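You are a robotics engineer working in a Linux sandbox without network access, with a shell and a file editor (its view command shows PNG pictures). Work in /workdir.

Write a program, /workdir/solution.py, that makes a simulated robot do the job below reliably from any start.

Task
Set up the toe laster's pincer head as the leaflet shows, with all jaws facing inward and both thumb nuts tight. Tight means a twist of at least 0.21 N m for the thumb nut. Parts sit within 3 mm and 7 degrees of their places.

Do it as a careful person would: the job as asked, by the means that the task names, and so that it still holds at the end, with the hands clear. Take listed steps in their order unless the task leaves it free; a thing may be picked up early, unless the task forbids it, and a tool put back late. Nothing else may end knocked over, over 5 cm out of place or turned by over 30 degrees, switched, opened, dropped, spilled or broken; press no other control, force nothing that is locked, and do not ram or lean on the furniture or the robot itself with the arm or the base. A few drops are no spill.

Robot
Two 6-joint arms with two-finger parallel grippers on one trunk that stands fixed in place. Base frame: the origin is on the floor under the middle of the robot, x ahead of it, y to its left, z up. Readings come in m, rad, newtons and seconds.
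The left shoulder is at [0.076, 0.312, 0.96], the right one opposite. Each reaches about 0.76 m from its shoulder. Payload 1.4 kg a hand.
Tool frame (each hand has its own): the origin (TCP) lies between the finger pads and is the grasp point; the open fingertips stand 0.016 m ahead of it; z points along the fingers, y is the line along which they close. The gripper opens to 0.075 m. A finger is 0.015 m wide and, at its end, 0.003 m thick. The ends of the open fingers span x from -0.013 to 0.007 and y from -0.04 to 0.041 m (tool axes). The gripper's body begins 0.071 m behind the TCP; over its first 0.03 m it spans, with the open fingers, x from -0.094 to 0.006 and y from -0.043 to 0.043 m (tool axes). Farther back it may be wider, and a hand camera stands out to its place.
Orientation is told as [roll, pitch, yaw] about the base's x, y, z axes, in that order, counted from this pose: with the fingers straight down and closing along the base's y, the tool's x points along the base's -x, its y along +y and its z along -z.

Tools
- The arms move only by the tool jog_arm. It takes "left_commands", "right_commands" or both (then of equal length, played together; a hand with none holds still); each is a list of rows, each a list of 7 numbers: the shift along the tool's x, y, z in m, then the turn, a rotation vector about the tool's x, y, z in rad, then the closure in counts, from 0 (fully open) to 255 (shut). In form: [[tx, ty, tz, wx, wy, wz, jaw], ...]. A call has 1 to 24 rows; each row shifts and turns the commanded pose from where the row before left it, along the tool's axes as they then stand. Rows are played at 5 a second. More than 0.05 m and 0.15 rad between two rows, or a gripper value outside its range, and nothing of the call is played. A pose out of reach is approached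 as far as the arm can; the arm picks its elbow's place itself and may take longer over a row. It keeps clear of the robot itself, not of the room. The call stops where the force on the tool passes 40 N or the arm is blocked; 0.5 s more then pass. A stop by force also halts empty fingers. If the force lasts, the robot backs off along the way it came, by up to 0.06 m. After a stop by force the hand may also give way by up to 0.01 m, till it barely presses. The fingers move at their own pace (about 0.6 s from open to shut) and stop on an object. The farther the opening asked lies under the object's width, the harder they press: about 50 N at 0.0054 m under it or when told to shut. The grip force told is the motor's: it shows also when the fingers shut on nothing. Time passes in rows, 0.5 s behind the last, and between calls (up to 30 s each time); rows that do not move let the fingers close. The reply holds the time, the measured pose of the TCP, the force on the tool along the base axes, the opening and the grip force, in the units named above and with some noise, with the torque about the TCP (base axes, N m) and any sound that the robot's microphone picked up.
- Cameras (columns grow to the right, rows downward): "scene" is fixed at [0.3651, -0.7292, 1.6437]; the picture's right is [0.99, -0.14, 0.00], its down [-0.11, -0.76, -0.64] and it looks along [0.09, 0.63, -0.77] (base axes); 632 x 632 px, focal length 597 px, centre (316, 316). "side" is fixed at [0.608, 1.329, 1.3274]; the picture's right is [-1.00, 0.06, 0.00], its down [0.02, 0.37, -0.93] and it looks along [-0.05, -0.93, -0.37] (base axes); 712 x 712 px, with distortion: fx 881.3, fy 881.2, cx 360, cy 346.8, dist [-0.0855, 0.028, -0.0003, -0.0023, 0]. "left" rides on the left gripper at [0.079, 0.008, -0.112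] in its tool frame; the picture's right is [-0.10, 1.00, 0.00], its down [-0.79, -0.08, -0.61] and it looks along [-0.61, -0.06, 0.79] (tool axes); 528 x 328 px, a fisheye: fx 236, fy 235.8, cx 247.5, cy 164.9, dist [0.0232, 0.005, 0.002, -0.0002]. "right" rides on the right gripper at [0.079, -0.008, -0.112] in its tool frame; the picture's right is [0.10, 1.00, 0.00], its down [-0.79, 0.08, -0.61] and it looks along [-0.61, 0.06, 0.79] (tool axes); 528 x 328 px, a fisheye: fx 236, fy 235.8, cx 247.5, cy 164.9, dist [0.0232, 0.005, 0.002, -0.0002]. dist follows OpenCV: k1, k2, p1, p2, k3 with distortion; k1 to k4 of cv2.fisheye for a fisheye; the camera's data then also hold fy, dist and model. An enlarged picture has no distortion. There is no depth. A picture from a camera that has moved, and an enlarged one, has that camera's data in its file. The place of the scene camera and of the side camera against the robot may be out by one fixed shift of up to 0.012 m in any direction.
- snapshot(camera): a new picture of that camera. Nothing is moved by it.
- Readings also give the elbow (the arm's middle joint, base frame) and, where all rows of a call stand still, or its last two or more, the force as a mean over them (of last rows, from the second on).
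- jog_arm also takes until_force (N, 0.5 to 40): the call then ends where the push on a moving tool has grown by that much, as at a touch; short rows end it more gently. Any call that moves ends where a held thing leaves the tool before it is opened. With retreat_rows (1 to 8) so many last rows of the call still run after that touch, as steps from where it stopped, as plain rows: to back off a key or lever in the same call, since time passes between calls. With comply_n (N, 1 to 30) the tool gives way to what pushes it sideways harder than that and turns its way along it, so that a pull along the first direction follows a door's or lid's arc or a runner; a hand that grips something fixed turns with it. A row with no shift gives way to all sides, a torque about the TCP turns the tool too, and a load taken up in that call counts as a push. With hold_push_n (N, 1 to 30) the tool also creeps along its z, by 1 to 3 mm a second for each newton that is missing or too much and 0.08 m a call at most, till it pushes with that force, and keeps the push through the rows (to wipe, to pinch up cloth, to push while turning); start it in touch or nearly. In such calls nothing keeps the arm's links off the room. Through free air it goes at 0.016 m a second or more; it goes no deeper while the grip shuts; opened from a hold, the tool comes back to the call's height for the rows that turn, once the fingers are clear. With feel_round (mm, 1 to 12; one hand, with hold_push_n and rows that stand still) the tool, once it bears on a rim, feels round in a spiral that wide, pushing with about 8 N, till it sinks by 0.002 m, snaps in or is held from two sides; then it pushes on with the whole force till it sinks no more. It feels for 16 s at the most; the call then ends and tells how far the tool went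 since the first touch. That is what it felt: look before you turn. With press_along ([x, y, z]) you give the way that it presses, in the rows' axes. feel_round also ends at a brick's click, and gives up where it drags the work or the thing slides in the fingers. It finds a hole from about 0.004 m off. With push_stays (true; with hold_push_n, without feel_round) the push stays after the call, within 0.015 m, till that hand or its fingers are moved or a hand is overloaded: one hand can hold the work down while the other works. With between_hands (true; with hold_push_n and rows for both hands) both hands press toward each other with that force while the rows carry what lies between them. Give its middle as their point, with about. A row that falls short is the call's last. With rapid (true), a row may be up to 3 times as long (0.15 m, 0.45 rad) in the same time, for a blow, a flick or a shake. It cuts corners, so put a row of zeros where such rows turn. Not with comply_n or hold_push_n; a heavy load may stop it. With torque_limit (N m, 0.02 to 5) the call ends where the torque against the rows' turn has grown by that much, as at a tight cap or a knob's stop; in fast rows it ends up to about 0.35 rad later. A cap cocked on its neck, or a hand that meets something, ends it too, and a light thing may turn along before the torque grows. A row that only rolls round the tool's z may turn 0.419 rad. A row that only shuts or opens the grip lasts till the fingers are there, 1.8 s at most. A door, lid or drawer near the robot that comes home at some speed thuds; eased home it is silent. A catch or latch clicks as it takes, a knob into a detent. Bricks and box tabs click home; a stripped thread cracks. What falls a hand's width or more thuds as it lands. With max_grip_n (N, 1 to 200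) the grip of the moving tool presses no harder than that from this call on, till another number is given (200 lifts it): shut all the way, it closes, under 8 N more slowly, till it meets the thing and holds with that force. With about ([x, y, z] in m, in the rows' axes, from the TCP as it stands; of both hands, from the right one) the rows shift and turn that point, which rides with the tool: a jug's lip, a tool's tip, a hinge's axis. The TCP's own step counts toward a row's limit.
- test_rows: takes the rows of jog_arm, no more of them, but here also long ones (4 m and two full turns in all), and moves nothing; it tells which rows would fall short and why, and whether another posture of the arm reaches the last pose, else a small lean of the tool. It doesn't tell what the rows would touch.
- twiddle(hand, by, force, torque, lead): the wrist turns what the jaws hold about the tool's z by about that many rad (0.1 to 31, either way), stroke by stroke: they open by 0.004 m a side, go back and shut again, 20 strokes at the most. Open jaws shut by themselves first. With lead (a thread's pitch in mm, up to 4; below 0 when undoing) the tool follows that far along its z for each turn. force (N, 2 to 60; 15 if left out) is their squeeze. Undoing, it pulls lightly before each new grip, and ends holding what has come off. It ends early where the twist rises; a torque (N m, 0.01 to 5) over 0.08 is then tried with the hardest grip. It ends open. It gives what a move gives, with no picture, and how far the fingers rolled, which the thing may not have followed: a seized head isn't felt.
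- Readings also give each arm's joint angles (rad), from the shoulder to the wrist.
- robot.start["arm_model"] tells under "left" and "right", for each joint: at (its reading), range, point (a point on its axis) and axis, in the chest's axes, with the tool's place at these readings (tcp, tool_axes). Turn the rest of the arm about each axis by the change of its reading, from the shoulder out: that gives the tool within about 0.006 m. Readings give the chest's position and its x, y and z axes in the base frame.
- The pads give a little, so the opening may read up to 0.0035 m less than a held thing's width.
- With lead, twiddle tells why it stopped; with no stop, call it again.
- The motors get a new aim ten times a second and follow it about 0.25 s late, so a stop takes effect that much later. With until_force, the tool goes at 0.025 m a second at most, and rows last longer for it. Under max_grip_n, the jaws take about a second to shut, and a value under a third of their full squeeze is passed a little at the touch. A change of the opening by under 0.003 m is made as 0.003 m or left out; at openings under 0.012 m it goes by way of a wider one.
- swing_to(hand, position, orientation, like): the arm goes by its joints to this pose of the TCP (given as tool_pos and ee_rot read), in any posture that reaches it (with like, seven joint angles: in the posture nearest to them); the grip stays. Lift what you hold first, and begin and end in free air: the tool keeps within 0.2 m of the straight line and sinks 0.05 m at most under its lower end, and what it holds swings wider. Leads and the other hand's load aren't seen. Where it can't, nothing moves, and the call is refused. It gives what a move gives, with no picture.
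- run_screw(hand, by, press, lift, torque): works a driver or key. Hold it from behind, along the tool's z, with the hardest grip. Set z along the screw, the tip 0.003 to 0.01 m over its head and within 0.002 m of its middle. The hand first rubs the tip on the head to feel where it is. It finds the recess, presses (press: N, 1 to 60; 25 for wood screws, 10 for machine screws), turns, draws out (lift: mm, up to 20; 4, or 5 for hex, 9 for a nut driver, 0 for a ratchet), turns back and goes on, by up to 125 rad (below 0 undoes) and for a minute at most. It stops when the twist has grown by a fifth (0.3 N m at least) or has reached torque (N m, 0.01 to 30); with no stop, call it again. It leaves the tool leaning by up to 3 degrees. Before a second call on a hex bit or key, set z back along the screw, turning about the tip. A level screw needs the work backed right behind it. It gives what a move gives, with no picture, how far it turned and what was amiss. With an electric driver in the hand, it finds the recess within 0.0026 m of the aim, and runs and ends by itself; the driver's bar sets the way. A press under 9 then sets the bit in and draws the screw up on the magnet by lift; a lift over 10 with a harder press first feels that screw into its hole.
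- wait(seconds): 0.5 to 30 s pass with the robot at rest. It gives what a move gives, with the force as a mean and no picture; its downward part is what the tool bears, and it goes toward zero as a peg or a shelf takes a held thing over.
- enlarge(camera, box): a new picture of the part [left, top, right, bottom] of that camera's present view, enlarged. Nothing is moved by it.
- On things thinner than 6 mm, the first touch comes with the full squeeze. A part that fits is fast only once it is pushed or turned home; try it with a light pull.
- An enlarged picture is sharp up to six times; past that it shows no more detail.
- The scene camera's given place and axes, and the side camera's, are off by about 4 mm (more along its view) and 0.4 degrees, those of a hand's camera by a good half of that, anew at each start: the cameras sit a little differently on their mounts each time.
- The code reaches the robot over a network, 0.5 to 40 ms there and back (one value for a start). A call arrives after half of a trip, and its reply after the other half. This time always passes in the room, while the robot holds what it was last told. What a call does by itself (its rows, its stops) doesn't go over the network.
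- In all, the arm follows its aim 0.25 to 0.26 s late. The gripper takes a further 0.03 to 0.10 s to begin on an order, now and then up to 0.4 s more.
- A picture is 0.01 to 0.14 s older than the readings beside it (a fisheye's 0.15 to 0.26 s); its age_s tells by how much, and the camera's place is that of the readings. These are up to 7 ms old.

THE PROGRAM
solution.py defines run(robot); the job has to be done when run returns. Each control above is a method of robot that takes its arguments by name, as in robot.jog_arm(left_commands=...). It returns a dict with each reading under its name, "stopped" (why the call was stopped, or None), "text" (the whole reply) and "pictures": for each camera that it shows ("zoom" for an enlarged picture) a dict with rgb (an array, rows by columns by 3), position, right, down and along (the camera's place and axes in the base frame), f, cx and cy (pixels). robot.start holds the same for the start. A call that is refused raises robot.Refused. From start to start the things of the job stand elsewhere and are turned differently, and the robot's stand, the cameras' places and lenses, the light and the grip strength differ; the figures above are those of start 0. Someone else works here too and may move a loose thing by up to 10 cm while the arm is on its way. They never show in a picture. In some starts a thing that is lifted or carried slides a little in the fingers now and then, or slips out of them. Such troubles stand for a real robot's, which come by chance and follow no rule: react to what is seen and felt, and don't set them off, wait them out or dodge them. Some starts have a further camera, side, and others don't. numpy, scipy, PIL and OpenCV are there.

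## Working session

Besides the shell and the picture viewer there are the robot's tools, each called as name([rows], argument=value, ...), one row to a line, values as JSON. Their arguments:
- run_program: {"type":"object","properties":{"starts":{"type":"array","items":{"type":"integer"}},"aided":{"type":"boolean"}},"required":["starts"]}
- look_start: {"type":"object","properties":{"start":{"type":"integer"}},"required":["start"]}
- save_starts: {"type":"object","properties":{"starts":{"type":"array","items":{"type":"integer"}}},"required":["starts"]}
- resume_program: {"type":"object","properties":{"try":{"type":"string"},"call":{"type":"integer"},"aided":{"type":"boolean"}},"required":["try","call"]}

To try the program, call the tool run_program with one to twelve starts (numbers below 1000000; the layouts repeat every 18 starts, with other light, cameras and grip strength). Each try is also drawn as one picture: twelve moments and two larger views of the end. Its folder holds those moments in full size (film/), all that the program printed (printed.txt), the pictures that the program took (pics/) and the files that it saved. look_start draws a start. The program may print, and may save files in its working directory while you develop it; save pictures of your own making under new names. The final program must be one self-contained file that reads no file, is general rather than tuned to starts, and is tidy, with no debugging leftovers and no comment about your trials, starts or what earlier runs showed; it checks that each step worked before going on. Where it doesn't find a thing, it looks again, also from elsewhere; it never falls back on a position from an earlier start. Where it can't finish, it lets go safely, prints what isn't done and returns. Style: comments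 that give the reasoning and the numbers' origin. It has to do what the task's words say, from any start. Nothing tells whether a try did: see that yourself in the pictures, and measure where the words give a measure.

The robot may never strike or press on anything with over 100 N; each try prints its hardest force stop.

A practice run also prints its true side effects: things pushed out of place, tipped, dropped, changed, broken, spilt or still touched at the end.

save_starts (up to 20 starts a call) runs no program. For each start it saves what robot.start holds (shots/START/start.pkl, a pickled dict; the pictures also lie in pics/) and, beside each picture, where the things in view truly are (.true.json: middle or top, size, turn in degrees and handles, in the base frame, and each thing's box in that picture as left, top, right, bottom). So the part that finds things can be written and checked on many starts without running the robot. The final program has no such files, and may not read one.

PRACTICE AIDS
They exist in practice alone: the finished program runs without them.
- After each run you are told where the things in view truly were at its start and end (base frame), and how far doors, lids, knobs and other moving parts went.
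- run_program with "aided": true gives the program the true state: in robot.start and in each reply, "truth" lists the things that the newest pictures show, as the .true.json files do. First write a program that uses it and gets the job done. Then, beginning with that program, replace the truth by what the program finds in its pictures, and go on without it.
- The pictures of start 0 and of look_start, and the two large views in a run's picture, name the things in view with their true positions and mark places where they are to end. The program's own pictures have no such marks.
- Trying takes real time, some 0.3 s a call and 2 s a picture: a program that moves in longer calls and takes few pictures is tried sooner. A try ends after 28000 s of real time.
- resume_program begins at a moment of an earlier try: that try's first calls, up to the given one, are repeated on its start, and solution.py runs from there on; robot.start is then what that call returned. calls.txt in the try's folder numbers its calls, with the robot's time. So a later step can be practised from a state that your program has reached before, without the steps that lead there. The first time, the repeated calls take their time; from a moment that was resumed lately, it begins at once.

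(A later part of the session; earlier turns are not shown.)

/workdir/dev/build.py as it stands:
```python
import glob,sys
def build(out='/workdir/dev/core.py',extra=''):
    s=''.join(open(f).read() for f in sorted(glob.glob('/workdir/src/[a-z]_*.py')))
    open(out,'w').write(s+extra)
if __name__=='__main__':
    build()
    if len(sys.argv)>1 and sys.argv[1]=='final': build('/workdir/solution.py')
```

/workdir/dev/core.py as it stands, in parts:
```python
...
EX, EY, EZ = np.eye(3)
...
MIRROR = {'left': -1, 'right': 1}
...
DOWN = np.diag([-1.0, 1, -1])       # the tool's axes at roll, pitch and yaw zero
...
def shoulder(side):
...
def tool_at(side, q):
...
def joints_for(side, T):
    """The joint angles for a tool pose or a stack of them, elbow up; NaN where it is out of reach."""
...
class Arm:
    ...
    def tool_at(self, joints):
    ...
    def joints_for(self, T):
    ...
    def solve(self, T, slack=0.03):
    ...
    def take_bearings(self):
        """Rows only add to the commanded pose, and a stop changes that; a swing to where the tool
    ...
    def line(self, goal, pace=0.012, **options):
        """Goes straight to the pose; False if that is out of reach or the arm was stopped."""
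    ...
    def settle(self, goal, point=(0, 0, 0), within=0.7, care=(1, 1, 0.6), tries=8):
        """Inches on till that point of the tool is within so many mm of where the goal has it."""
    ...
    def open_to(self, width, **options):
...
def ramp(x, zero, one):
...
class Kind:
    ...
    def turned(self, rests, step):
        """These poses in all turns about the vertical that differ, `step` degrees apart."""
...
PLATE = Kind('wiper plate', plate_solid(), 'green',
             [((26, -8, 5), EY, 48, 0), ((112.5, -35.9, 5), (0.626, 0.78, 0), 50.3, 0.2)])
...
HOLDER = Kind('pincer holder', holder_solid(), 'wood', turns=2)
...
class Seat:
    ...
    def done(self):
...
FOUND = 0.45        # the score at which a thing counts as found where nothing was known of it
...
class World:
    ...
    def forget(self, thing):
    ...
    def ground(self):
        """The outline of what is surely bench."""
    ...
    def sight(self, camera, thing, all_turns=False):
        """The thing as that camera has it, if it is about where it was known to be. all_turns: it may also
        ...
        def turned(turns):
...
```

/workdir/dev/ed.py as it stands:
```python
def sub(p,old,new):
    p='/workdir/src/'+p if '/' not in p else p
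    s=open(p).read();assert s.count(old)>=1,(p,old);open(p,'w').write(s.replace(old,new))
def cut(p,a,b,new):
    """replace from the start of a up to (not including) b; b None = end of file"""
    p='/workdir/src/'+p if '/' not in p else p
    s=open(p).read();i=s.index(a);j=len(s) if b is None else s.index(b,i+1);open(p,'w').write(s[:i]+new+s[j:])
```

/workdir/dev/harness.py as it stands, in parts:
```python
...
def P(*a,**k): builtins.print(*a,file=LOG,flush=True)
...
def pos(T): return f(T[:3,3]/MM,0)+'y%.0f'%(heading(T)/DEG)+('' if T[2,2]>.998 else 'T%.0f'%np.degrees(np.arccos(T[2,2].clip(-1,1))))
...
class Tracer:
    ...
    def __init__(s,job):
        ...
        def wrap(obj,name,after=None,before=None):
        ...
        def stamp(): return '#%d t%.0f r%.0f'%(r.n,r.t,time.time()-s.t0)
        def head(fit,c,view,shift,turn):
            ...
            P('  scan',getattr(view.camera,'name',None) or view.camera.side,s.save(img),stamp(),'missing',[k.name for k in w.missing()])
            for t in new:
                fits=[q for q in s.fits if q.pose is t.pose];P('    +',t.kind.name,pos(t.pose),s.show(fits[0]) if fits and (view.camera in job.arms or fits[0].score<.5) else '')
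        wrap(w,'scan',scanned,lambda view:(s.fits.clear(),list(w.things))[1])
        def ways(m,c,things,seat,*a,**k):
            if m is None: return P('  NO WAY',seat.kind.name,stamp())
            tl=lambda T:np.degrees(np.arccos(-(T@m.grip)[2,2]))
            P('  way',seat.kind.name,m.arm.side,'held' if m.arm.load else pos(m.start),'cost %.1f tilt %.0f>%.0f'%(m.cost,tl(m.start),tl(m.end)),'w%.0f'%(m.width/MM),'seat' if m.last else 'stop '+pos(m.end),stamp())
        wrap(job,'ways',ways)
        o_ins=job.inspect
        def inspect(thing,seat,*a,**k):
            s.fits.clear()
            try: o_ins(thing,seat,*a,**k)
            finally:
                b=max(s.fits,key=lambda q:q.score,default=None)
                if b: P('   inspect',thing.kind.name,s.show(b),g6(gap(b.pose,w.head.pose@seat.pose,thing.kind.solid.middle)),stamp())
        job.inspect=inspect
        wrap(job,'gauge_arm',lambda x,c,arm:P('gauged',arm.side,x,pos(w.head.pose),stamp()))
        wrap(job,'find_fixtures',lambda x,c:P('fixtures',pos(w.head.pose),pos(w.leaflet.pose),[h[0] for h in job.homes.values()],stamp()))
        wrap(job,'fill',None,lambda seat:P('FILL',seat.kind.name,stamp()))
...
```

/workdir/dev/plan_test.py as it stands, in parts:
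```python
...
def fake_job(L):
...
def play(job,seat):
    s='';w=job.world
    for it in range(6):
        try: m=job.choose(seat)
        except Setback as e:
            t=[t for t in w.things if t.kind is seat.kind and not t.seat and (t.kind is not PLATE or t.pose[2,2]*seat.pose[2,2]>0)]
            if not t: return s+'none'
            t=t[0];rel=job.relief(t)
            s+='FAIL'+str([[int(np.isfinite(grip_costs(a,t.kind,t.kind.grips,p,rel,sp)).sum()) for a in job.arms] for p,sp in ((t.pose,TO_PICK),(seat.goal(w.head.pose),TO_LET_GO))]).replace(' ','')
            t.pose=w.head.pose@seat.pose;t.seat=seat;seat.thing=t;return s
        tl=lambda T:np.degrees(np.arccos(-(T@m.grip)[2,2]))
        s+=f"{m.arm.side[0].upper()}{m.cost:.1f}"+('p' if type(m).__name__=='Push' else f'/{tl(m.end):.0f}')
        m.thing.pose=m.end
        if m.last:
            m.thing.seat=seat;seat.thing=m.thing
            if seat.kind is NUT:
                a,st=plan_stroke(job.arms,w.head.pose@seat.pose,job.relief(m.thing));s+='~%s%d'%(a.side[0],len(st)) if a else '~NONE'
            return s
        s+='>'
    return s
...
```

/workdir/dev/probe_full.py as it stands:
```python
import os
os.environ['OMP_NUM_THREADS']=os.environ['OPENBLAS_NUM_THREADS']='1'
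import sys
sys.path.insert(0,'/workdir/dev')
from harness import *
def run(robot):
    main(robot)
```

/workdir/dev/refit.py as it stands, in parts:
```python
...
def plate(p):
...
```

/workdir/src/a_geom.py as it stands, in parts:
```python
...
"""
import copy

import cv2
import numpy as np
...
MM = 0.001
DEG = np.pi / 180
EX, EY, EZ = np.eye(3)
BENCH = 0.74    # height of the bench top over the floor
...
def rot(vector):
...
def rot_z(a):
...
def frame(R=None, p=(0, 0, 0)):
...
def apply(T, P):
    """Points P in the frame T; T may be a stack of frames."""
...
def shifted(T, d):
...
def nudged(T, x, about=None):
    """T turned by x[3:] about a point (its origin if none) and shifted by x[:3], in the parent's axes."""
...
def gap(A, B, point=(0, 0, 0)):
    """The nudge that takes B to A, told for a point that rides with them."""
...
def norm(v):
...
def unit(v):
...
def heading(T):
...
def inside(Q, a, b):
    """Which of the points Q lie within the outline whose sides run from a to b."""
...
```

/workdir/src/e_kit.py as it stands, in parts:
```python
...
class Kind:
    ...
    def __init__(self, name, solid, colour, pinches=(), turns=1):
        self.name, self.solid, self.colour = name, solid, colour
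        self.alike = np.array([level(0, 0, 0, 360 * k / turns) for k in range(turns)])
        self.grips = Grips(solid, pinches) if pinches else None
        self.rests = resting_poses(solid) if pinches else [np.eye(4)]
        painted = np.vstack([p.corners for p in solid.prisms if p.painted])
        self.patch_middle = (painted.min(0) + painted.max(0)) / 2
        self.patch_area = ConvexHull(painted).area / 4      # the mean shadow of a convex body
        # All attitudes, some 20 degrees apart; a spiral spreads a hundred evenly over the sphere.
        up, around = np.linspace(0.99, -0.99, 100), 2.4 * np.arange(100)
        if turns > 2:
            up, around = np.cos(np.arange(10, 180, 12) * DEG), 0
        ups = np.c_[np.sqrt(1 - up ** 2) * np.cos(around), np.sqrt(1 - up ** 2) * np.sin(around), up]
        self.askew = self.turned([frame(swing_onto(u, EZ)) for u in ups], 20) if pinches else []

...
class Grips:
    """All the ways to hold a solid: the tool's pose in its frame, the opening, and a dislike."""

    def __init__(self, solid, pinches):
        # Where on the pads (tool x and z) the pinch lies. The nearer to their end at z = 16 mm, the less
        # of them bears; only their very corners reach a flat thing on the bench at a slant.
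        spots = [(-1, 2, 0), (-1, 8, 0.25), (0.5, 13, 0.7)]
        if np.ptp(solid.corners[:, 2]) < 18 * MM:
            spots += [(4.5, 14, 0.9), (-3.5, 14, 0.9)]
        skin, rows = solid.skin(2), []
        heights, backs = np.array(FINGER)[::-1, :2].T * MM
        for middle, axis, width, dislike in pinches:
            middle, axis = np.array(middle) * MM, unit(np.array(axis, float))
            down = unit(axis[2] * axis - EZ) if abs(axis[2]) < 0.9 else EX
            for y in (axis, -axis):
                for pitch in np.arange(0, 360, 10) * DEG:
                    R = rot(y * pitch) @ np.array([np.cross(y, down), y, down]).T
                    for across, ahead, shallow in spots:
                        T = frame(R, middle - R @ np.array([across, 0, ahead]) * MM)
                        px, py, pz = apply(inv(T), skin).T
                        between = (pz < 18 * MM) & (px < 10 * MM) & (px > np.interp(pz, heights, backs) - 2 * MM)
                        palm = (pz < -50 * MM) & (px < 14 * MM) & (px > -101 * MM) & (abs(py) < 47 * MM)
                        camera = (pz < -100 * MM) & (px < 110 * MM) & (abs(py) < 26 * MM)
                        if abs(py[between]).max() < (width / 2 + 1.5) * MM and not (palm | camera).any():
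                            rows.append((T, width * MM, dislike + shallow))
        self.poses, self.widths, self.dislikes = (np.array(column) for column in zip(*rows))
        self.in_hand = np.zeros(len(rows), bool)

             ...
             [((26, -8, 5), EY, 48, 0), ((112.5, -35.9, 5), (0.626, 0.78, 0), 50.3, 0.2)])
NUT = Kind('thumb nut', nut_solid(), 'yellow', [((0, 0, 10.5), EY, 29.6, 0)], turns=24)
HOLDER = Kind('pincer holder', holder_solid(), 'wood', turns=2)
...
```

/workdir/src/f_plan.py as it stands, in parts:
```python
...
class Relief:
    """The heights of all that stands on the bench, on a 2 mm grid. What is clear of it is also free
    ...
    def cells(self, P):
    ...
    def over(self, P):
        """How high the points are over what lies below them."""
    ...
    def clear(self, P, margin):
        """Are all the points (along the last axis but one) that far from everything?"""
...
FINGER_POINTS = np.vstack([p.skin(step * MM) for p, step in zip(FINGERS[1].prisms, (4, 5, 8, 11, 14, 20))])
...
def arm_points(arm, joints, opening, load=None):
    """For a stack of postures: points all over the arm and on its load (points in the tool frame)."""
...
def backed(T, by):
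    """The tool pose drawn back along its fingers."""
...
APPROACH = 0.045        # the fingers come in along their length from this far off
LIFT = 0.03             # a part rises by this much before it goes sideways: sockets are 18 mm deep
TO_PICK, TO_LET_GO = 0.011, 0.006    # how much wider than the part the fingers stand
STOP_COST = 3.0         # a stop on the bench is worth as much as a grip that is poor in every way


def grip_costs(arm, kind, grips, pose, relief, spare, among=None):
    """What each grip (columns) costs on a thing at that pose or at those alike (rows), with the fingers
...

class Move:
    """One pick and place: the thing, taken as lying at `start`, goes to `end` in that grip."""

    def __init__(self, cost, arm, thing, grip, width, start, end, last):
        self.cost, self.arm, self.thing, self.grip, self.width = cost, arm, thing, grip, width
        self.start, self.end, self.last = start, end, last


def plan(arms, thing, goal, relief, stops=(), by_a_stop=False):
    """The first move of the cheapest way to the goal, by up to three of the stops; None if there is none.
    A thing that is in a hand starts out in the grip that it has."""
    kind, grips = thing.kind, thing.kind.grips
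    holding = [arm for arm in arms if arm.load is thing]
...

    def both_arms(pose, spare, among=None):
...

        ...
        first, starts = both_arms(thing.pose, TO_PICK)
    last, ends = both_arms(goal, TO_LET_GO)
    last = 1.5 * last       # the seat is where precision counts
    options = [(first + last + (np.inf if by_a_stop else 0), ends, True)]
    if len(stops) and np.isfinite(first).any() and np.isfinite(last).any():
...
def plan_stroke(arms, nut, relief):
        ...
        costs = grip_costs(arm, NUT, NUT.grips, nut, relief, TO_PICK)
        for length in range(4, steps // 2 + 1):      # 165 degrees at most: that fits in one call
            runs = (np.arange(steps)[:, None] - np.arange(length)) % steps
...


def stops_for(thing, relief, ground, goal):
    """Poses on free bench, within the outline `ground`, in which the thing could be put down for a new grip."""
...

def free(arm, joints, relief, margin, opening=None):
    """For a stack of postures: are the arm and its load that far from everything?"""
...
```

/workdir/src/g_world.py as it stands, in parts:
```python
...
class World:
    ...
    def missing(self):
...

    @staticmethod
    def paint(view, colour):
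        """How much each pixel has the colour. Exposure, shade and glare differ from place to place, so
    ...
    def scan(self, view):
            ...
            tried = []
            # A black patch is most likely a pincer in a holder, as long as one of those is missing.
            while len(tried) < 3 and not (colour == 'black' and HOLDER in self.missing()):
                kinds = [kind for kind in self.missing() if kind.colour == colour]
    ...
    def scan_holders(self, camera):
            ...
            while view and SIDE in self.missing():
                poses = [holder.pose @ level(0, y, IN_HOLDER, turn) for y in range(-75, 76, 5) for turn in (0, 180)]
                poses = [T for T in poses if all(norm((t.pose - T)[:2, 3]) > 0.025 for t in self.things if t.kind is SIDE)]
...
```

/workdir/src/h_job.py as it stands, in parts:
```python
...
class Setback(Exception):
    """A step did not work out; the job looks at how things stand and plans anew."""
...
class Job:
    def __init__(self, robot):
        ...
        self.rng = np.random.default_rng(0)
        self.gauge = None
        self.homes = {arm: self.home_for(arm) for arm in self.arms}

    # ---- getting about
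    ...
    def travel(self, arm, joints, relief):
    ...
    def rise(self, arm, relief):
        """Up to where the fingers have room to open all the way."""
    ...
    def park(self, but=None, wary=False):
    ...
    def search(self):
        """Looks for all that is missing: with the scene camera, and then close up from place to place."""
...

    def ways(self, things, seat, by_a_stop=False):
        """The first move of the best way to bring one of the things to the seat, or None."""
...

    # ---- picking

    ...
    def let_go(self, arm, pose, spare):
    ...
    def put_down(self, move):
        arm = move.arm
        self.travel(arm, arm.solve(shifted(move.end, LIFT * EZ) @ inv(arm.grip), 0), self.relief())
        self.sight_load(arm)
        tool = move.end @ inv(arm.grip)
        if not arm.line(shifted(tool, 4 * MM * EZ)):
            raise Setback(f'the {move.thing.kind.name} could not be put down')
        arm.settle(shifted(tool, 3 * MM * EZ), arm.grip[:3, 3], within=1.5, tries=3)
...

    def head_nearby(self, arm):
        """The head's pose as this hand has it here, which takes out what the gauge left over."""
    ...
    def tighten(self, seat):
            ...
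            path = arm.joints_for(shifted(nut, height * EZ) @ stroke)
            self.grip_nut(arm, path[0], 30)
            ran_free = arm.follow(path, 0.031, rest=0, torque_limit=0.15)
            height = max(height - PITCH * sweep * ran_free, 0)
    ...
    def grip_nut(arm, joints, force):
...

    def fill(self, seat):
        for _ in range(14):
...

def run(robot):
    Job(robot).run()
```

```bash
cd /workdir/dev; export OMP_NUM_THREADS=1 OPENBLAS_NUM_THREADS=1
python3 - <<'E'
from ed import *
sub('f_plan.py','''class Move:
    """One pick''','''def pick_cost(arms, kind, pose, relief):
    return min(grip_costs(arm, kind, kind.grips, pose, relief, TO_PICK).min() for arm in arms)


class Move:
    """One pick''')
sub('f_plan.py','''STOP_COST = 3.0         # a stop on the bench is worth as much as a grip that is poor in every way
''','''STOP_COST = 3.0         # a stop on the bench is worth as much as a grip that is poor in every way
AWKWARD = 3.8           # a pick that costs more than this has the fingers brush something
''')
sub('f_plan.py','''def plan(arms, thing, goal, relief, stops=(), by_a_stop=False):
    """The first move of the cheapest way to the goal, by up to three of the stops; None if there is none.
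    A thing that is in a hand starts out in the grip that it has."""''','''def plan(arms, thing, goal, relief, stops=(), later=None):
    """The first move of the cheapest way to the goal, by up to three of the stops; None if there is none.
    A thing that is in a hand starts out in the grip that it has. later: if the thing's turn has not yet
    come, the relief as it will then be; it has to wait at a stop."""''')
sub('f_plan.py','''    last, ends = both_arms(goal, TO_LET_GO)
''','''    relief = later or relief
    last, ends = both_arms(goal, TO_LET_GO)
''')
sub('f_plan.py','(np.inf if by_a_stop else 0)','(np.inf if later else 0)')
cut('f_plan.py','def stops_for(','def free(','''def free_spots(relief, ground, need, goal):
    """A few places within the outline `ground` with `need` of free bench all round."""
    grid = np.mgrid[0.2:0.7:0.02, -0.45:0.45:0.02].reshape(2, -1).T
    grid = grid[inside(grid, ground, np.roll(ground, -1, 0))]
    taken = relief.heights > BENCH + 2 * MM
    room = cv2.distanceTransform((~taken).astype(np.uint8), cv2.DIST_L2, 3).ravel()[relief.cells(grid)] * relief.CELL
    # Best are spots that both arms reach with ease, and then those on the way to the goal.
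    reach = np.array([norm(grid - shoulder(side)[:2]) for side in MIRROR])
    cramped = 0.15 * ramp(room, need + 0.06, need + 0.015) + 9 * (room < need + 0.015)
    spots = []
    for far in [reach.max(0)] * 3 + [abs(r - 0.36) + 0.3 * norm(grid - goal[:2, 3]) for r in reach]:
        cost = far + cramped + sum(9 * (norm(grid - spot) < 0.06) for spot in spots)
        if cost.min() < 9:
            spots.append(grid[cost.argmin()])
    return spots


def stops_for(thing, relief, ground, goal):
    """Poses on free bench in which the thing could be put down for a new grip."""
    solid, lying = thing.kind.solid, thing.pose[2, 2] * goal[2, 2] < 0.9
    rests = thing.kind.rests if lying else [max(thing.kind.rests, key=lambda T: T[2, :3] @ goal[2, :3])]
    spots = free_spots(relief, ground, solid.radius if lying else norm((solid.corners - solid.middle)[:, :2]).max(), goal)
    return [shifted(T, np.r_[spot - apply(T, solid.middle)[:2], BENCH])
            for spot in spots for T in thing.kind.turned(rests, 45 if lying else 20)]


# The tool's attitudes, up to 55 degrees from straight down and some 20 degrees apart.
ATTITUDES = np.array([frame(rot(tilt * DEG * rot_z(2 * np.pi * k / n) @ EX) @ rot_z(roll * DEG) @ DOWN)
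                      for tilt, n in ((0, 1), (20, 8), (35, 12), (45, 16), (55, 16)) for k in range(n) for roll in range(0, 360, 30)])
PUSH_STEP, PUSH_GAP = 0.025, 0.012      # pushes are planned in such steps, and begin this far from the thing


def slides(thing, relief):
    """For all ways to push the thing at its side: the point touched, the direction, and the poses that it
    passes, step by step. Sliding on the bench, it turns as a free body of its shape would."""
    skin = apply(thing.pose, thing.kind.solid.skin(3))
    centre, floor = skin.mean(0), skin[:, 2].min()
    low, spread = skin[skin[:, 2] < floor + 0.02] - centre, np.mean(norm((skin - centre)[:, :2]) ** 2)
    touching = (relief.over(skin) < -2 * MM).sum()
    for way in [rot_z(a * DEG) @ EX for a in range(0, 360, 15)]:
        side = np.cross(EZ, way)
        for offset in np.arange(-3, 4) * 0.024:
            first = [(low @ way)[abs(low @ side - offset - d) < 3 * MM].min(initial=9) for d in (-5 * MM, 0, 5 * MM)]
            if max(first) > 1 or abs(first[2] - first[0]) > 6 * MM:     # the fingertip would slip off past 30 degrees
                continue
            lever, T, poses = first[1] * way + offset * side, np.eye(4), []
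            for k in range(40):
                r, v = T[:3, :3] @ lever, way * PUSH_STEP / 5
                v = (spread * v + r * (r @ v)) / (spread + r @ r)
                T = nudged(T, np.r_[v, np.cross(r, v) / spread], apply(T, centre))
                if abs(heading(T)) > 50 * DEG or (relief.over(apply(T, skin)) < -2 * MM).sum() > touching + 2:
                    break
                poses += [T @ thing.pose] * (k % 5 == 4)
            if poses:
                yield np.r_[(centre + lever)[:2], floor], way, poses


class Push:
    """The shut fingers go from the tool pose `start` along `stroke`, which should take the thing to `end`."""

    def __init__(self, cost, arm, thing, start, stroke, end):
        self.cost, self.arm, self.thing, self.start, self.stroke, self.end = cost, arm, thing, start, stroke, end


def plan_push(arms, thing, relief, with_it, limit):
    """The first stretch of the push that makes the thing easiest to pick, if that costs under the limit."""
    tips = apply(ATTITUDES, np.vstack([FINGER_POINTS, FINGER_POINTS * [1, -1, 1]]))
    lowest = tips[..., 2].min(1, keepdims=True)
    up, tilts = tips[..., 2] - lowest, np.arccos(-ATTITUDES[:, 2, 2])
    tall = np.ptp(apply(thing.pose, thing.kind.solid.corners)[:, 2])
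    best = None
    for contact, way, poses in slides(thing, relief):
        stroke = (PUSH_GAP + min(len(poses), 2) * PUSH_STEP) * way
        # The fingertips have to come first, or the fingers' backs would ride up on the thing.
        ahead = np.where(up < 4 * MM, tips @ way, -9)
        front = tips[np.arange(len(tips)), ahead.argmax(1)]
        square = np.where(up < tall - 3 * MM, tips @ way, -9).max(1) < ahead.max(1) + 0.3 * tall
        middle = apply(ATTITUDES, [0.016 * EZ])[:, 0] * [1, 1, 0]
        starts = shifted(ATTITUDES, contact - middle - np.outer((front - middle) @ way + PUSH_GAP, way) - lowest * EZ)[square]
        options = []
        # Just over the bench or, where the thing is tall enough, just over the head's base plate.
        for arm, height in [(arm, height * MM) for arm in arms for height in (3, 15) if height * MM < tall - 4 * MM]:
            T = shifted(starts, height * EZ)
            joints = arm.joints_for(np.array([backed(T, APPROACH), T, shifted(T, stroke / 2), shifted(T, stroke)]))
            slack = arm.slack(joints).min(0)
            costs = 1 + 40 * height + 0.3 * (tilts[square] / (45 * DEG)) ** 2 + ramp(slack, 0.35, 0.05) ** 2
            for failed in arm.failures:
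                costs += 1.5 * (norm(T[:, :3, 3] - failed[:3, 3]) < 0.03) * ramp((T * failed)[:, :3, :3].sum((1, 2)), 2.4, 3)
            for margin, extra in ((Relief.FAIR, 0), (Relief.TIGHT, 0.8)):
                k = np.flatnonzero(slack > 0.06)
                for q, among in zip(joints[[1, 3, 0, 2]], (with_it, relief) * 2):
                    k = k[among.clear(arm_points(arm, q[k], 0), margin)]
                options += [(costs[n] + extra, arm, T[n]) for n in k]
        if options:
            cost, arm, start = min(options, key=lambda option: option[0])
            before = np.inf
            for n, pose in enumerate(poses):
                if cost + 0.15 * n > (best.cost if best else limit):
                    break
                # It may not go quite as far as reckoned.
                after = pick_cost(arms, thing.kind, pose, relief)
                total, before = cost + 0.15 * n + min(max(before, after), after + 1), after
                if total < (best.cost if best else limit):
                    best = Push(total, arm, thing, start, (PUSH_GAP + min(n + 1, 2) * PUSH_STEP) * way, poses[min(n, 1)])
    return best


''')
cut('h_job.py','    def ways(self','    # ---- picking','''    def outlook(self, thing, cleared):
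        """The relief when the thing's turn has come; cleared: without the parts that will have left the bench."""
        world = self.world
        earlier = world.seats[:[seat.kind for seat in world.seats].index(thing.kind)]
        gone = [seat.kind for seat in earlier if cleared]
        return Relief([(seat.kind.solid, world.head.pose @ seat.pose) for seat in earlier if not seat.thing]
                      + [(t.kind.solid, t.pose) for t in world.things if t is not thing and (t.seat or t.kind not in gone)])

    def ways(self, things, seat):
        """The first move of the best way to bring one of the things to the seat, or None. A thing of
        another kind is only taken to where it can wait for its own."""
        world, later = self.world, None
        if things[0].kind is not seat.kind:
            later = self.outlook(things[0], False)
            seat = max((seat for seat in world.seats if seat.kind is things[0].kind),
                       key=lambda seat: seat.pose[2, 2] * things[0].pose[2, 2] - norm((world.head.pose @ seat.pose - things[0].pose)[:3, 3]))
        goal, reliefs = seat.goal(world.head.pose), {thing: self.relief(thing) for thing in things}
        moves = [] if later else [plan(self.arms, thing, goal, reliefs[thing]) for thing in things]
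        # A stop can't win against a direct move that costs less than the stop and two fair grips.
        if min([move.cost for move in moves if move], default=np.inf) > STOP_COST + 1.5:
            moves += [plan(self.arms, thing, goal, relief, stops_for(thing, later or relief, world.ground(), goal), later)
                      for thing, relief in reliefs.items()]
        return min(filter(None, moves), key=lambda move: move.cost, default=None)

    def foresee(self, seat):
        """A move that frees a part which the filled head would shut in, or which is hard to get at anyway."""
        for thing in self.world.things:
            if thing.kind.grips and not thing.seat and self.freed[thing.kind] < 8:
                relief = self.relief(thing)
                now, then = (pick_cost(self.arms, thing.kind, thing.pose, r) for r in (relief, self.outlook(thing, True)))
                if then > AWKWARD:
                    self.freed[thing.kind] += thing.kind is not seat.kind
                    move = plan_push(self.arms, thing, relief, self.relief(), min(now, 9)) if now > AWKWARD else None
                    move = move or (self.ways([thing], seat) if now < then - 1 else None)
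                    if move:
                        return move
        return None

    def choose(self, seat):
        goal = self.world.head.pose @ seat.pose
        things = [t for t in self.world.things if t.kind is seat.kind and not t.seat]
        # A plate that lies the wrong way up for this side is the other side's.
        things = [t for t in things if seat.kind is not PLATE or t.pose[2, 2] * goal[2, 2] > 0] or things
        if not things:
            raise Setback(f'no {seat.kind.name} is to be seen')
        move = self.foresee(seat) or self.ways(things, seat) or plan_push(self.arms, things[0], self.relief(things[0]), self.relief(), 9)
        if move is None:
            self.world.forget(things[0])    # a closer look may show that it lies otherwise
            raise Setback(f'no grip takes the {seat.kind.name} to its place')
        return move

    # ---- pushing

    def push(self, move):
        arm, thing, world = move.arm, move.thing, self.world
        relief, start = self.relief(), move.start
        self.park(but=arm)
        self.rise(arm, relief)
        arm.open_to(0, max_grip_n=10)
        self.travel(arm, arm.solve(backed(start, APPROACH), 0), relief)
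        fit = world.sight(arm, thing)
        if fit.score > FOUND:
            start = shifted(start, gap(fit.pose, thing.pose, thing.kind.solid.middle)[:3] * [1, 1, 0])
        if arm.line(shifted(start, 2 * MM * EZ)):
            arm.settle(start, 0.016 * EZ, within=1.5, care=(0.5, 0.5, 1), tries=3)
            arm.line(shifted(start, move.stroke), pace=0.006)
        arm.take_bearings()
        arm.line(shifted(arm.tool, -0.008 * unit(move.stroke)))
        arm.line(backed(arm.tool, APPROACH))
        # Where it has really got to has to be seen anew.
        thing.pose = move.end
        world.forget(thing)
        self.search()

''')
sub('h_job.py','''        self.gauge = None
''','''        self.gauge = None
        self.freed = Counter()      # for each kind: how often it was tried to free one ahead of its turn
''')
sub('a_geom.py','import copy\n','import copy\nfrom collections import Counter\n')
sub('h_job.py','''            arm = move.arm
            arm.trying = move.start @ move.grip
''','''            arm = move.arm
            if isinstance(move, Push):
                arm.trying = move.start
                return self.push(move)
            arm.trying = move.start @ move.grip
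''')
E
python3 build.py
python3 - <<'E'
s=open('plan_test.py').read()
s=s.replace("for it in range(6):","for it in range(16):")
s=s.replace("""        try: m=job.choose(seat)
        except Setback as e:
""","""        before=list(w.things)
        try: m=job.choose(seat)
        except Setback as e:
            w.things=before
""")
s=s.replace("""        s+=f"{m.arm.side[0].upper()}{m.cost:.1f}"+('p' if type(m).__name__=='Push' else f'/{tl(m.end):.0f}')
        m.thing.pose=m.end
        if m.last:""","""        if m.thing.kind is not seat.kind: s+='('+m.thing.kind.name[:2]+')'
        s+=f"{m.arm.side[0].upper()}{m.cost:.1f}"+('p%.0f@%.0f/%.0f'%(norm(m.stroke)/MM,np.degrees(np.arctan2(*m.stroke[1::-1])),np.degrees(np.arccos(-m.start[2,2]))) if type(m).__name__=='Push' else f'/{tl(m.end):.0f}')
        m.thing.pose=m.end
        if getattr(m,'last',0):""")
open('plan_test.py','w').write(s)
E
(python3 plan_test.py 0 6 7 11 > /tmp/p1.txt 2>&1 &  python3 plan_test.py 10 13 15 17 > /tmp/p2.txt 2>&1; wait); cat /tmp/p1.txt /tmp/p2.txt
```

```text
0: to:(wi)L2.6p62@-165/35>R4.3/45 co:R5.4/45 co:L7.5/10>R4.4/36 si:L4.4/45 si:R3.6/36 si:L6.3/0>R3.3/29 si:L4.1/45 in:R3.9/30 la:R0.1/10 wi:L4.6/50 wi:R2.6/20 th:R2.9/40~l9 th:L4.0/50~r9 36s
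6: to:(in)L2.5p62@180/20>(in)L2.1p62@165/20>(wi)L2.4p62@180/35>R0.3/20 co:R2.8/10 co:L6.0/40>(th)R4.3p62@105/35>R2.1/10 si:R0.7/10 si:R0.9/20 si:R1.1/20 si:R3.5/29 in:L6.6/30>R1.8/10 la:R0.1/10 wi:L2.9/30 wi:R2.1/0 th:L2.2/10~r11 th:FAIL[[0,0],[72,1440]] 52s
7: to:(co)R2.0p62@180/35>R3.3/20>R0.1/10 co:R3.7/24 co:R9.7/0>R6.2/60>R1.4/0 si:R0.3/0 si:R0.0/0 si:R0.2/0 si:R1.7/20 in:L7.4/50>R1.8/10 la:R5.0/40>R0.1/10 wi:L6.7/0>L2.3/10 wi:R1.8/0 th:L0.7/0~l12 th:R3.9/50~r12 68s
11: to:(co)L3.5p62@75/35>R0.1/10 co:R3.7/24 co:L3.6/22 si:R0.2/0 si:R0.1/0 si:R0.7/10 si:L3.6/20>R0.3/20 in:L5.3/0>L1.8/10 la:R0.6/0 wi:L6.2/0>L1.8/0 wi:R1.8/0 th:R0.9/10~l12 th:R1.3/10~r12 40s
10: to:(in)L3.8p37@-90/35>R4.1/0>R0.7/30 co:R3.8/29 co:L6.9/0>R3.8/29 si:R1.3/30 si:R3.2/29 si:L3.1/0>R0.1/10 si:L3.9/36 in:L5.2/50 la:R1.2/10 wi:L11.0/30>L5.0/40 wi:R2.3/10 th:R2.3/20~l9 th:FAIL[[0,0],[100,1250]] 35s
13: to:(th)R5.8/0>R3.0p62@-105/20>R2.5p62@-120/20>R6.3/45>R0.1/10 co:L2.7/10 co:L3.6/22 si:R0.2/0 si:R0.1/0 si:R0.0/0 si:L0.7/10 in:L2.8/10 la:R0.2/10 wi:L6.6/0>L1.8/0 wi:R1.8/0 th:R0.9/10~l12 th:R0.6/0~r12 69s
15: to:(th)L7.8/30>L0.8/30 co:L1.4/0 co:R1.4/0 si:L0.6/0 si:R0.6/0 si:L3.7/29 si:L0.2/0 in:L5.3/0>L1.8/10 la:R1.1/0 wi:L3.1/10 wi:R1.8/0 th:L0.6/0~l12 th:L2.0/10~r12 44s
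17: to:R4.2/40>R0.1/10 co:R3.8/29 co:L5.0/0>R2.0/10 si:R0.1/0 si:R0.7/0 si:R0.7/10 si:R3.2/29 in:R8.8/20>R1.8/10 la:R1.2/10 wi:L3.4/40 wi:R2.3/10 th:R0.7/10~r12 th:R0.8/10~r12 43s
```

```bash
cd /workdir/dev; export OMP_NUM_THREADS=1 OPENBLAS_NUM_THREADS=1
cat > t.py <<'E'
from plan_test import *
L=int(sys.argv[1])
job=fake_job(L);w=job.world
t=max([t for t in w.things if t.kind is NUT],key=lambda t:t.middle[0])
if len(sys.argv)>2: w.things=[o for o in w.things if o is t or o.kind in (HEAD,LEAFLET,HOLDER)]
rel=job.relief(t);S=list(slides(t,rel));o=core.pick_cost
for c,way,poses in S:
    core.slides=lambda *a:[(c,way,poses)];core.pick_cost=lambda *a:0
    p=core.plan_push(job.arms,t,rel,job.relief(),99)
    print(L,'%.0f'%np.degrees(np.arctan2(way[1],way[0])),p and '%s %.1f tilt %.0f'%(p.arm.side,p.cost,np.degrees(np.arccos(-p.start[2,2]))),[round(float(o(job.arms,NUT,T,rel)),1) for T in poses])
E
python3 t.py 6 > /tmp/p1.txt & python3 t.py 10 > /tmp/p2.txt; wait; cat /tmp/p1.txt /tmp/p2.txt
```

```text
6 0 None [inf, inf]
6 15 None [inf, inf]
6 30 None [inf, inf]
6 45 None [inf, inf]
6 60 None [inf, inf, inf]
6 75 None [inf, inf, inf, inf, inf, inf]
6 90 None [inf, inf, inf, inf, inf, 2.9, 1.4, 1.4]
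6 105 right 2.4 tilt 35 [inf, inf, inf, inf, inf]
6 120 None [2.0, 1.8, 1.5, 4.3]
6 135 None [1.5, inf, inf]
6 150 None [1.8, inf]
6 165 None [4.2, inf]
6 180 None [2.6, inf]
6 -165 None [1.8, inf]
6 -150 None [1.8, 2.3]
6 -135 None [1.4, 1.6, 1.4]
6 -120 None [1.2, 1.6, 1.0, 2.4]
6 -105 None [1.4, 1.4, 1.4, 1.4, 1.5, 1.1, 1.0, 1.0]
6 -90 None [1.4, 1.2, 1.2, 1.6, 1.6, 1.4, 1.2, 1.4]
6 -75 None [2.1, 2.1, inf, inf, 2.4, 2.0, 4.8, 3.9]
6 -60 None [inf, inf, inf, inf]
6 -45 None [inf, inf, inf]
6 -30 None [inf, inf]
6 -15 None [inf, inf]
10 0 None [inf, inf, inf]
10 15 None [inf, inf, inf]
10 30 None [inf, inf, inf]
10 45 None [inf, inf, inf, inf]
10 60 None [inf, inf, inf, inf, inf]
10 75 None [inf, inf, inf, inf, inf, inf, inf, inf]
10 90 None [inf, inf, inf, inf, inf, inf, 5.0]
10 105 None [inf, inf]
10 120 None [inf]
10 -120 None [inf]
10 -105 None [inf, 4.4]
10 -90 None [2.6, 1.2, 1.2, 1.2, 1.2, 1.2, 1.2, 1.2]
10 -75 None [1.8, 1.4, 1.4, 1.4, 1.4, 1.4, 1.4, 1.4]
10 -60 None [2.8, 1.8, 1.6, 2.4, inf, inf, inf]
10 -45 None [inf, inf, inf, inf, inf]
10 -30 None [inf, inf, inf]
10 -15 None [inf, inf, inf]
```

```bash
cd /workdir/dev; export OMP_NUM_THREADS=1 OPENBLAS_NUM_THREADS=1
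cat > t.py <<'E'
from plan_test import *
L=int(sys.argv[1])
job=fake_job(L);w=job.world
t=max([t for t in w.things if t.kind is NUT],key=lambda t:t.middle[0])
rel=job.relief(t);S=list(slides(t,rel));core.pick_cost=lambda *a:0
A=np.array([frame(rot(tilt*DEG*rot_z(a*DEG)@EX)@rot_z(roll*DEG)@DOWN) for tilt in range(20,75,5) for a in range(-180,1,10) for roll in range(0,360,15)])
core.ATTITUDES=A
for c,way,poses in S:
    ang=np.degrees(np.arctan2(way[1],way[0]))
    if -170<ang<-59 or ang>100:
      core.slides=lambda *a:[(c,way,poses[:1])]
      p=core.plan_push(job.arms,t,rel,job.relief(),99)
      print(L,'%.0f'%ang,p and '%s %.1f tilt %.0f az %.0f xup %.2f yup %.2f'%(p.arm.side,p.cost,np.degrees(np.arccos(-p.start[2,2])),np.degrees(np.arctan2(p.start[1,2],p.start[0,2])),p.start[2,0],p.start[2,1]))
E
python3 t.py 6 > /tmp/p1.txt & python3 t.py 10 > /tmp/p2.txt; wait; cat /tmp/p1.txt /tmp/p2.txt
```

```text
6 105 right 2.3 tilt 35 az 20 xup 0.05 yup 0.57
6 120 right 2.3 tilt 35 az 10 xup -0.05 yup 0.57
6 135 right 2.4 tilt 40 az 20 xup 0.06 yup 0.64
6 150 None
6 165 None
6 180 None
6 -165 None
6 -150 None
6 -135 None
6 -120 None
6 -105 None
6 -90 None
6 -75 None
6 -60 None
10 105 right 2.4 tilt 40 az 30 xup -0.00 yup 0.64
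10 120 right 2.4 tilt 45 az 30 xup -0.00 yup 0.71
10 -120 None
10 -105 None
10 -90 None
10 -75 None
10 -60 None
```

```bash
cd /workdir/dev; export OMP_NUM_THREADS=1 OPENBLAS_NUM_THREADS=1
cat > t.py <<'E'
from plan_test import *
L=int(sys.argv[1])
job=fake_job(L);w=job.world
t=max([t for t in w.things if t.kind is NUT],key=lambda t:t.middle[0])
rel=job.relief(t);arm=job.arms[1]
for cant in (0,-8,8,-15,15):
  rows=[];par=[]
  for az in range(-120,121,3):
    for pitch in np.arange(-60,61,2.5):
      for across,ahead in ((-1,2),(-1,8),(0.5,13),(4.5,14),(-3.5,14)):
        R=rot_z(az*DEG)@rot(cant*DEG*EX)@rot(-pitch*DEG*EY)@DOWN
        rows.append(frame(R,t.pose[:3,3]+10.5*MM*EZ-R@np.array([across,0,ahead])*MM));par.append((az,pitch,across,ahead))
  T=np.array(rows);par=np.array(par)
  q=arm.joints_for(np.array([T,backed(T,APPROACH),shifted(T,LIFT*EZ)]));sl=arm.slack(q);k=np.flatnonzero(sl[:2].min(0)>0.05)
  out=[]
  for m in (Relief.BARE,Relief.TIGHT,Relief.FAIR,Relief.AMPLE):
    for qq in q[:2]: k=k[rel.clear(arm_points(arm,qq[k],0.0406),m)]
    out.append(len(k))
    if len(k): last=k
  print(L,'cant',cant,out)
  if out[0]:
    for i in last[np.argsort(-sl[0,last])[:3]]: print('    ',par[i],sl[:,i].round(2))
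E
python3 t.py 6 > /tmp/p1.txt & python3 t.py 10 > /tmp/p2.txt; wait; cat /tmp/p1.txt /tmp/p2.txt
```

```text
6 cant 0 [7, 7, 6, 3]
     [18.  40.   0.5 13. ] [0.12 0.53 0.07]
     [15.  40.   0.5 13. ] [0.11 0.53 0.07]
     [12.  40.   0.5 13. ] [0.1  0.52 0.05]
6 cant -8 [5, 4, 2, 1]
     [21.  40.   4.5 14. ] [0.08 0.52 0.03]
6 cant 8 [9, 7, 4, 4]
     [ 6.  40.   4.5 14. ] [0.15 0.55 0.11]
     [ 9.  40.   4.5 14. ] [0.14 0.55 0.09]
     [12.  40.   4.5 14. ] [0.12 0.54 0.07]
6 cant -15 [9, 8, 8, 5]
     [69.  45.   4.5 14. ] [0.27 0.56 0.25]
     [72.  45.   4.5 14. ] [0.18 0.49 0.15]
     [75.  47.5  4.5 14. ] [0.15 0.45 0.12]
6 cant 15 [6, 6, 4, 2]
     [ 0.  37.5  4.5 14. ] [0.12 0.53 0.07]
     [ 3.  37.5  4.5 14. ] [0.08 0.51 0.02]
10 cant 0 [3, 1, 0, 0]
     [-6.  40.   0.5 13. ] [0.27 0.58 0.24]
10 cant -8 [2, 0, 0, 0]
     [ 3.  40.   4.5 14. ] [0.2  0.55 0.17]
     [ 0.  40.   4.5 14. ] [0.14 0.51 0.09]
10 cant 8 [0, 0, 0, 0]
10 cant -15 [0, 0, 0, 0]
10 cant 15 [4, 0, 0, 0]
     [-24.   37.5   4.5  14. ] [0.39 0.67 0.36]
     [-24.   35.    4.5  14. ] [0.27 0.58 0.23]
     [-24.   32.5   4.5  14. ] [0.1  0.47 0.03]
```

```bash
cd /workdir/dev; export OMP_NUM_THREADS=1 OPENBLAS_NUM_THREADS=1
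python3 - <<'E'
from ed import *
sub('e_kit.py',"EY, 29.6, 0)], turns=24)","EY, 29.6, 0)], turns=72)")
sub('e_kit.py',"Grips(solid, pinches) if pinches","Grips(solid, pinches, (1,) if turns % 2 == 0 else (1, -1)) if pinches")
sub('e_kit.py',"def __init__(self, solid, pinches):","def __init__(self, solid, pinches, senses):")
sub('e_kit.py',"for y in (axis, -axis):","for y in np.outer(senses, axis):")
sub('f_plan.py',"for length in range(4, steps // 2 + 1):      # 165 degrees at most: that fits in one call","for length in range(steps // 8, steps * 165 // 360 + 2):     # up to 165 degrees fit in one call")
cut('f_plan.py',"        # The fingertips have to come first","        options = []","""        # Fingers that lean over the thing meet its upper edge; past 45 degrees they would only press it down.
        ahead = [np.where(up < height, tips @ way, -9).max(1) for height in (4 * MM, min(tall - 3 * MM, 0.02))]
        lean = (ahead[1] - ahead[0]) / min(tall, 0.023)
        square = lean < 0.8
        starts = shifted(ATTITUDES, contact - middles - np.outer(ahead[1] - middles @ way + PUSH_GAP, way) - lowest * EZ)[square]
""")
sub('f_plan.py',"""    tall = np.ptp(""","""    middles = apply(ATTITUDES, [0.016 * EZ])[:, 0] * [1, 1, 0]
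    tall = np.ptp(""")
sub('f_plan.py',"costs = 1 + 40 * height + 0.3 * (tilts[square] / (45 * DEG)) ** 2 + ramp(slack, 0.35, 0.05) ** 2","costs = 1 + 40 * height + (0.3 * (tilts / (45 * DEG)) ** 2 + 2 * ramp(lean, 0.2, 0.8))[square] + ramp(slack, 0.35, 0.05) ** 2")
E
python3 build.py
(python3 plan_test.py 0 6 7 11 > /tmp/p1.txt 2>&1 &  python3 plan_test.py 10 13 15 16 > /tmp/p2.txt 2>&1; wait); cat /tmp/p1.txt /tmp/p2.txt
```

```text
0: to:(wi)L2.8p62@-165/35>R4.3/45 co:R5.4/45 co:L7.5/10>R4.4/36 si:L4.4/45 si:R3.6/36 si:L6.3/0>R3.3/29 si:L4.1/45 in:R3.9/30 la:R0.1/10 wi:L4.6/50 wi:R2.6/20 th:R2.9/40~l26 th:L4.0/50~r28 43s
6: to:(in)L2.5p62@180/20>(in)L2.1p62@165/20>(th)R7.1/40>(wi)L2.4p62@-165/35>R0.3/20 co:R2.8/10 co:L6.0/40>R2.1/10 si:R0.7/10 si:R0.9/20 si:R1.1/20 si:R3.5/29 in:R6.7/30>R1.8/10 la:R0.1/10 wi:L2.9/30 wi:R2.1/0 th:R0.7/10~r31 th:R2.9/10~r34 128s
7: to:(co)R2.2p62@180/20>R3.3/20>R0.1/10 co:R3.7/24 co:R9.7/0>R6.2/60>R1.4/0 si:R0.3/0 si:R0.0/0 si:R0.2/0 si:R1.7/20 in:L7.4/50>R1.8/10 la:R5.0/40>R0.1/10 wi:L6.7/0>L2.3/10 wi:R1.8/0 th:L0.7/0~l34 th:R3.4/40~r34 93s
11: to:(co)L3.5p62@75/35>R0.1/10 co:R3.7/24 co:L3.6/22 si:R0.2/0 si:R0.1/0 si:R0.7/10 si:L3.6/20>R0.3/20 in:L5.3/0>L1.8/10 la:R0.6/0 wi:L6.2/0>L1.8/0 wi:R1.8/0 th:R0.7/10~l34 th:R0.9/10~r34 61s
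10: to:(in)L3.8p37@-90/35>(th)R11.5/40>R4.1/0>R0.7/30 co:R3.8/29 co:L6.9/0>R3.8/29 si:R1.3/30 si:R3.2/29 si:L3.1/0>R0.1/10 si:L3.9/36 in:L5.2/50 la:R1.2/10 wi:L11.0/30>L5.0/40 wi:R2.3/10 th:L1.5/10~l26 th:R0.9/10~r34 93s
13: to:(th)R5.3/0>R3.0p62@-105/20>R2.5p62@-120/20>R6.3/45>R0.1/10 co:L2.7/10 co:L3.6/22 si:R0.2/0 si:R0.1/0 si:R0.0/0 si:L0.7/10 in:L2.8/10 la:R0.2/10 wi:L6.6/0>L1.8/0 wi:R1.8/0 th:R0.7/10~l34 th:R0.6/0~r34 101s
15: to:(th)L7.1/30>L0.8/30 co:L1.4/0 co:R1.4/0 si:L0.6/0 si:R0.6/0 si:L3.7/29 si:L0.2/0 in:L5.3/0>L1.8/10 la:R1.1/0 wi:L3.1/10 wi:R1.8/0 th:L0.6/0~l34 th:L1.4/10~r34 70s
16: to:R3.2/29 co:R3.8/29 co:L3.6/22 si:L0.2/0 si:R0.2/0 si:R2.5/40 si:L1.1/20 in:L2.1/20 la:R0.3/20 wi:L7.8/20>L2.3/10 wi:R2.3/10 th:L0.6/0~l34 th:R3.6/50~r34 40s
```

```bash
cd /workdir/dev; export OMP_NUM_THREADS=1 OPENBLAS_NUM_THREADS=1
python3 - <<'E'
from ed import *
sub('f_plan.py','''def free(arm, joints''','''def plan_shed(arm, relief, ground):
    """The tool pose that has the load lowest over a free spot of the bench, however it is held; or None."""
    load = apply(arm.grip, arm.load.kind.solid.skin(7))
    fingers = (FINGER_POINTS + arm.width / 2 * EY) * [[[1, 1, 1]], [[1, -1, 1]]]
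    lowest = apply(ATTITUDES, np.vstack([load, *fingers]))[..., 2].min(1)
    middles = apply(ATTITUDES, [load.mean(0)])[:, 0]
    for spot in free_spots(relief, ground, arm.load.kind.solid.radius, arm.tool):
        T = shifted(ATTITUDES, np.c_[spot - middles[:, :2], BENCH + 2 * MM - lowest])
        joints = arm.joints_for(np.array([T, backed(T, APPROACH), shifted(T, LIFT * EZ)]))
        k = np.flatnonzero(arm.slack(joints).min(0) > 0.1)
        k = k[relief.clear(arm_points(arm, joints[0, k], arm.width + TO_PICK), Relief.FAIR)]
        if len(k):
            return T[k[(middles[:, 2] - lowest)[k].argmin()]]
    return None


def free(arm, joints''')
sub('h_job.py','''    def head_nearby(self''','''    def shed(self, arm):
        """Gets a part out of the hand that is too askew to be stood anywhere."""
        thing, relief = arm.load, self.relief()
        tool = plan_shed(arm, relief, self.world.ground())
        if tool is None:
            raise Setback(f'there is no room to put the {thing.kind.name} down')
        self.travel(arm, arm.solve(shifted(tool, LIFT * EZ), 0), relief)
        arm.line(tool)
        self.let_go(arm, arm.tool @ arm.grip, TO_PICK)
        self.world.forget(thing)

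    def head_nearby(self''')
sub('h_job.py','''        if move is None:
            raise Setback(f'the {seat.kind.name} is held in a way that leads nowhere')
''','''        if move is None:
            self.shed(arm)
            raise Setback(f'the {seat.kind.name} was held in a way that leads nowhere')
''')
cut('h_job.py','    def fill(self','def run(robot)','''    def attempt(self, step, *arguments):
        """Tells whether the step went through."""
        try:
            step(*arguments)
            return True
        except (Setback, self.robot.Refused) as setback:
            print(f'Setback: {setback}.')
            return False

    def fill(self, seat):
        setbacks = 0
        for _ in range(40):
            if not self.attempt(self.advance, seat):
                setbacks += 1
                self.attempt(self.recover)
            for arm in self.arms:
                arm.trying = None
            if seat.done or setbacks == 15:
                break
        return seat.done

    def run(self):
        # The leaflet's order is binding, so the work ends at the first step that can't be done.
        if self.attempt(self.survey) or self.attempt(self.survey):
            all(self.fill(seat) for seat in self.world.seats)
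        for arm in self.arms:
            if arm.load:
                self.attempt(self.shed, arm)
        self.attempt(self.park)
        undone = [seat.kind.name for seat in self.world.seats if not seat.done]
        print('Not done: ' + ', '.join(undone) + '.' if undone else 'The head is set up and both thumb nuts are tight.')


''')
cut('h_job.py',"            self.grip_nut(arm, path[0], 30)\n","            ran_free","""            arm.settle(arm.tool_at(path[0]), (0, 0, 0.008), within=1.2, tries=3)
            arm.open_to(0, max_grip_n=30)
            if abs(arm.width + 1.5 * MM - width) > 4 * MM:      # the nut is not between the fingers
                arm.open_to(width + TO_PICK)
                break
""")
cut('h_job.py',"    @staticmethod\n    def grip_nut","    @staticmethod\n    def turn_back","")
sub('g_world.py',"range(-75, 76, 5)","range(-80, 81, 5)")
sub('g_world.py',"""            # A black patch is most likely a pincer in a holder, as long as one of those is missing.
            while len(tried) < 3 and not (colour == 'black' and HOLDER in self.missing()):""","""            # From afar, a black patch is best taken for a pincer in a holder while one of those is missing.
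            while len(tried) < 3 and not (colour == 'black' and HOLDER in self.missing() and view.camera not in self.arms):""")
E
python3 build.py
python3 - <<'E'
s=open('harness.py').read()
s=s.replace("        wrap(job,'ways',ways)\n","""        wrap(job,'ways',ways)
        wrap(job,'push',None,lambda m:P('  PUSH',m.thing.kind.name,m.arm.side,pos(m.thing.pose),'->',pos(m.end),'cost %.1f'%m.cost,'tool',pos(m.start),stamp()))
        wrap(job,'shed',None,lambda arm:P('  SHED',stamp()))
""")
s=s.replace("P('  way',seat.kind.name,","P('  way',m.thing.kind.name,")
open('harness.py','w').write(s)
E
cp probe_full.py ../solution.py
```

```text
(no output)
```

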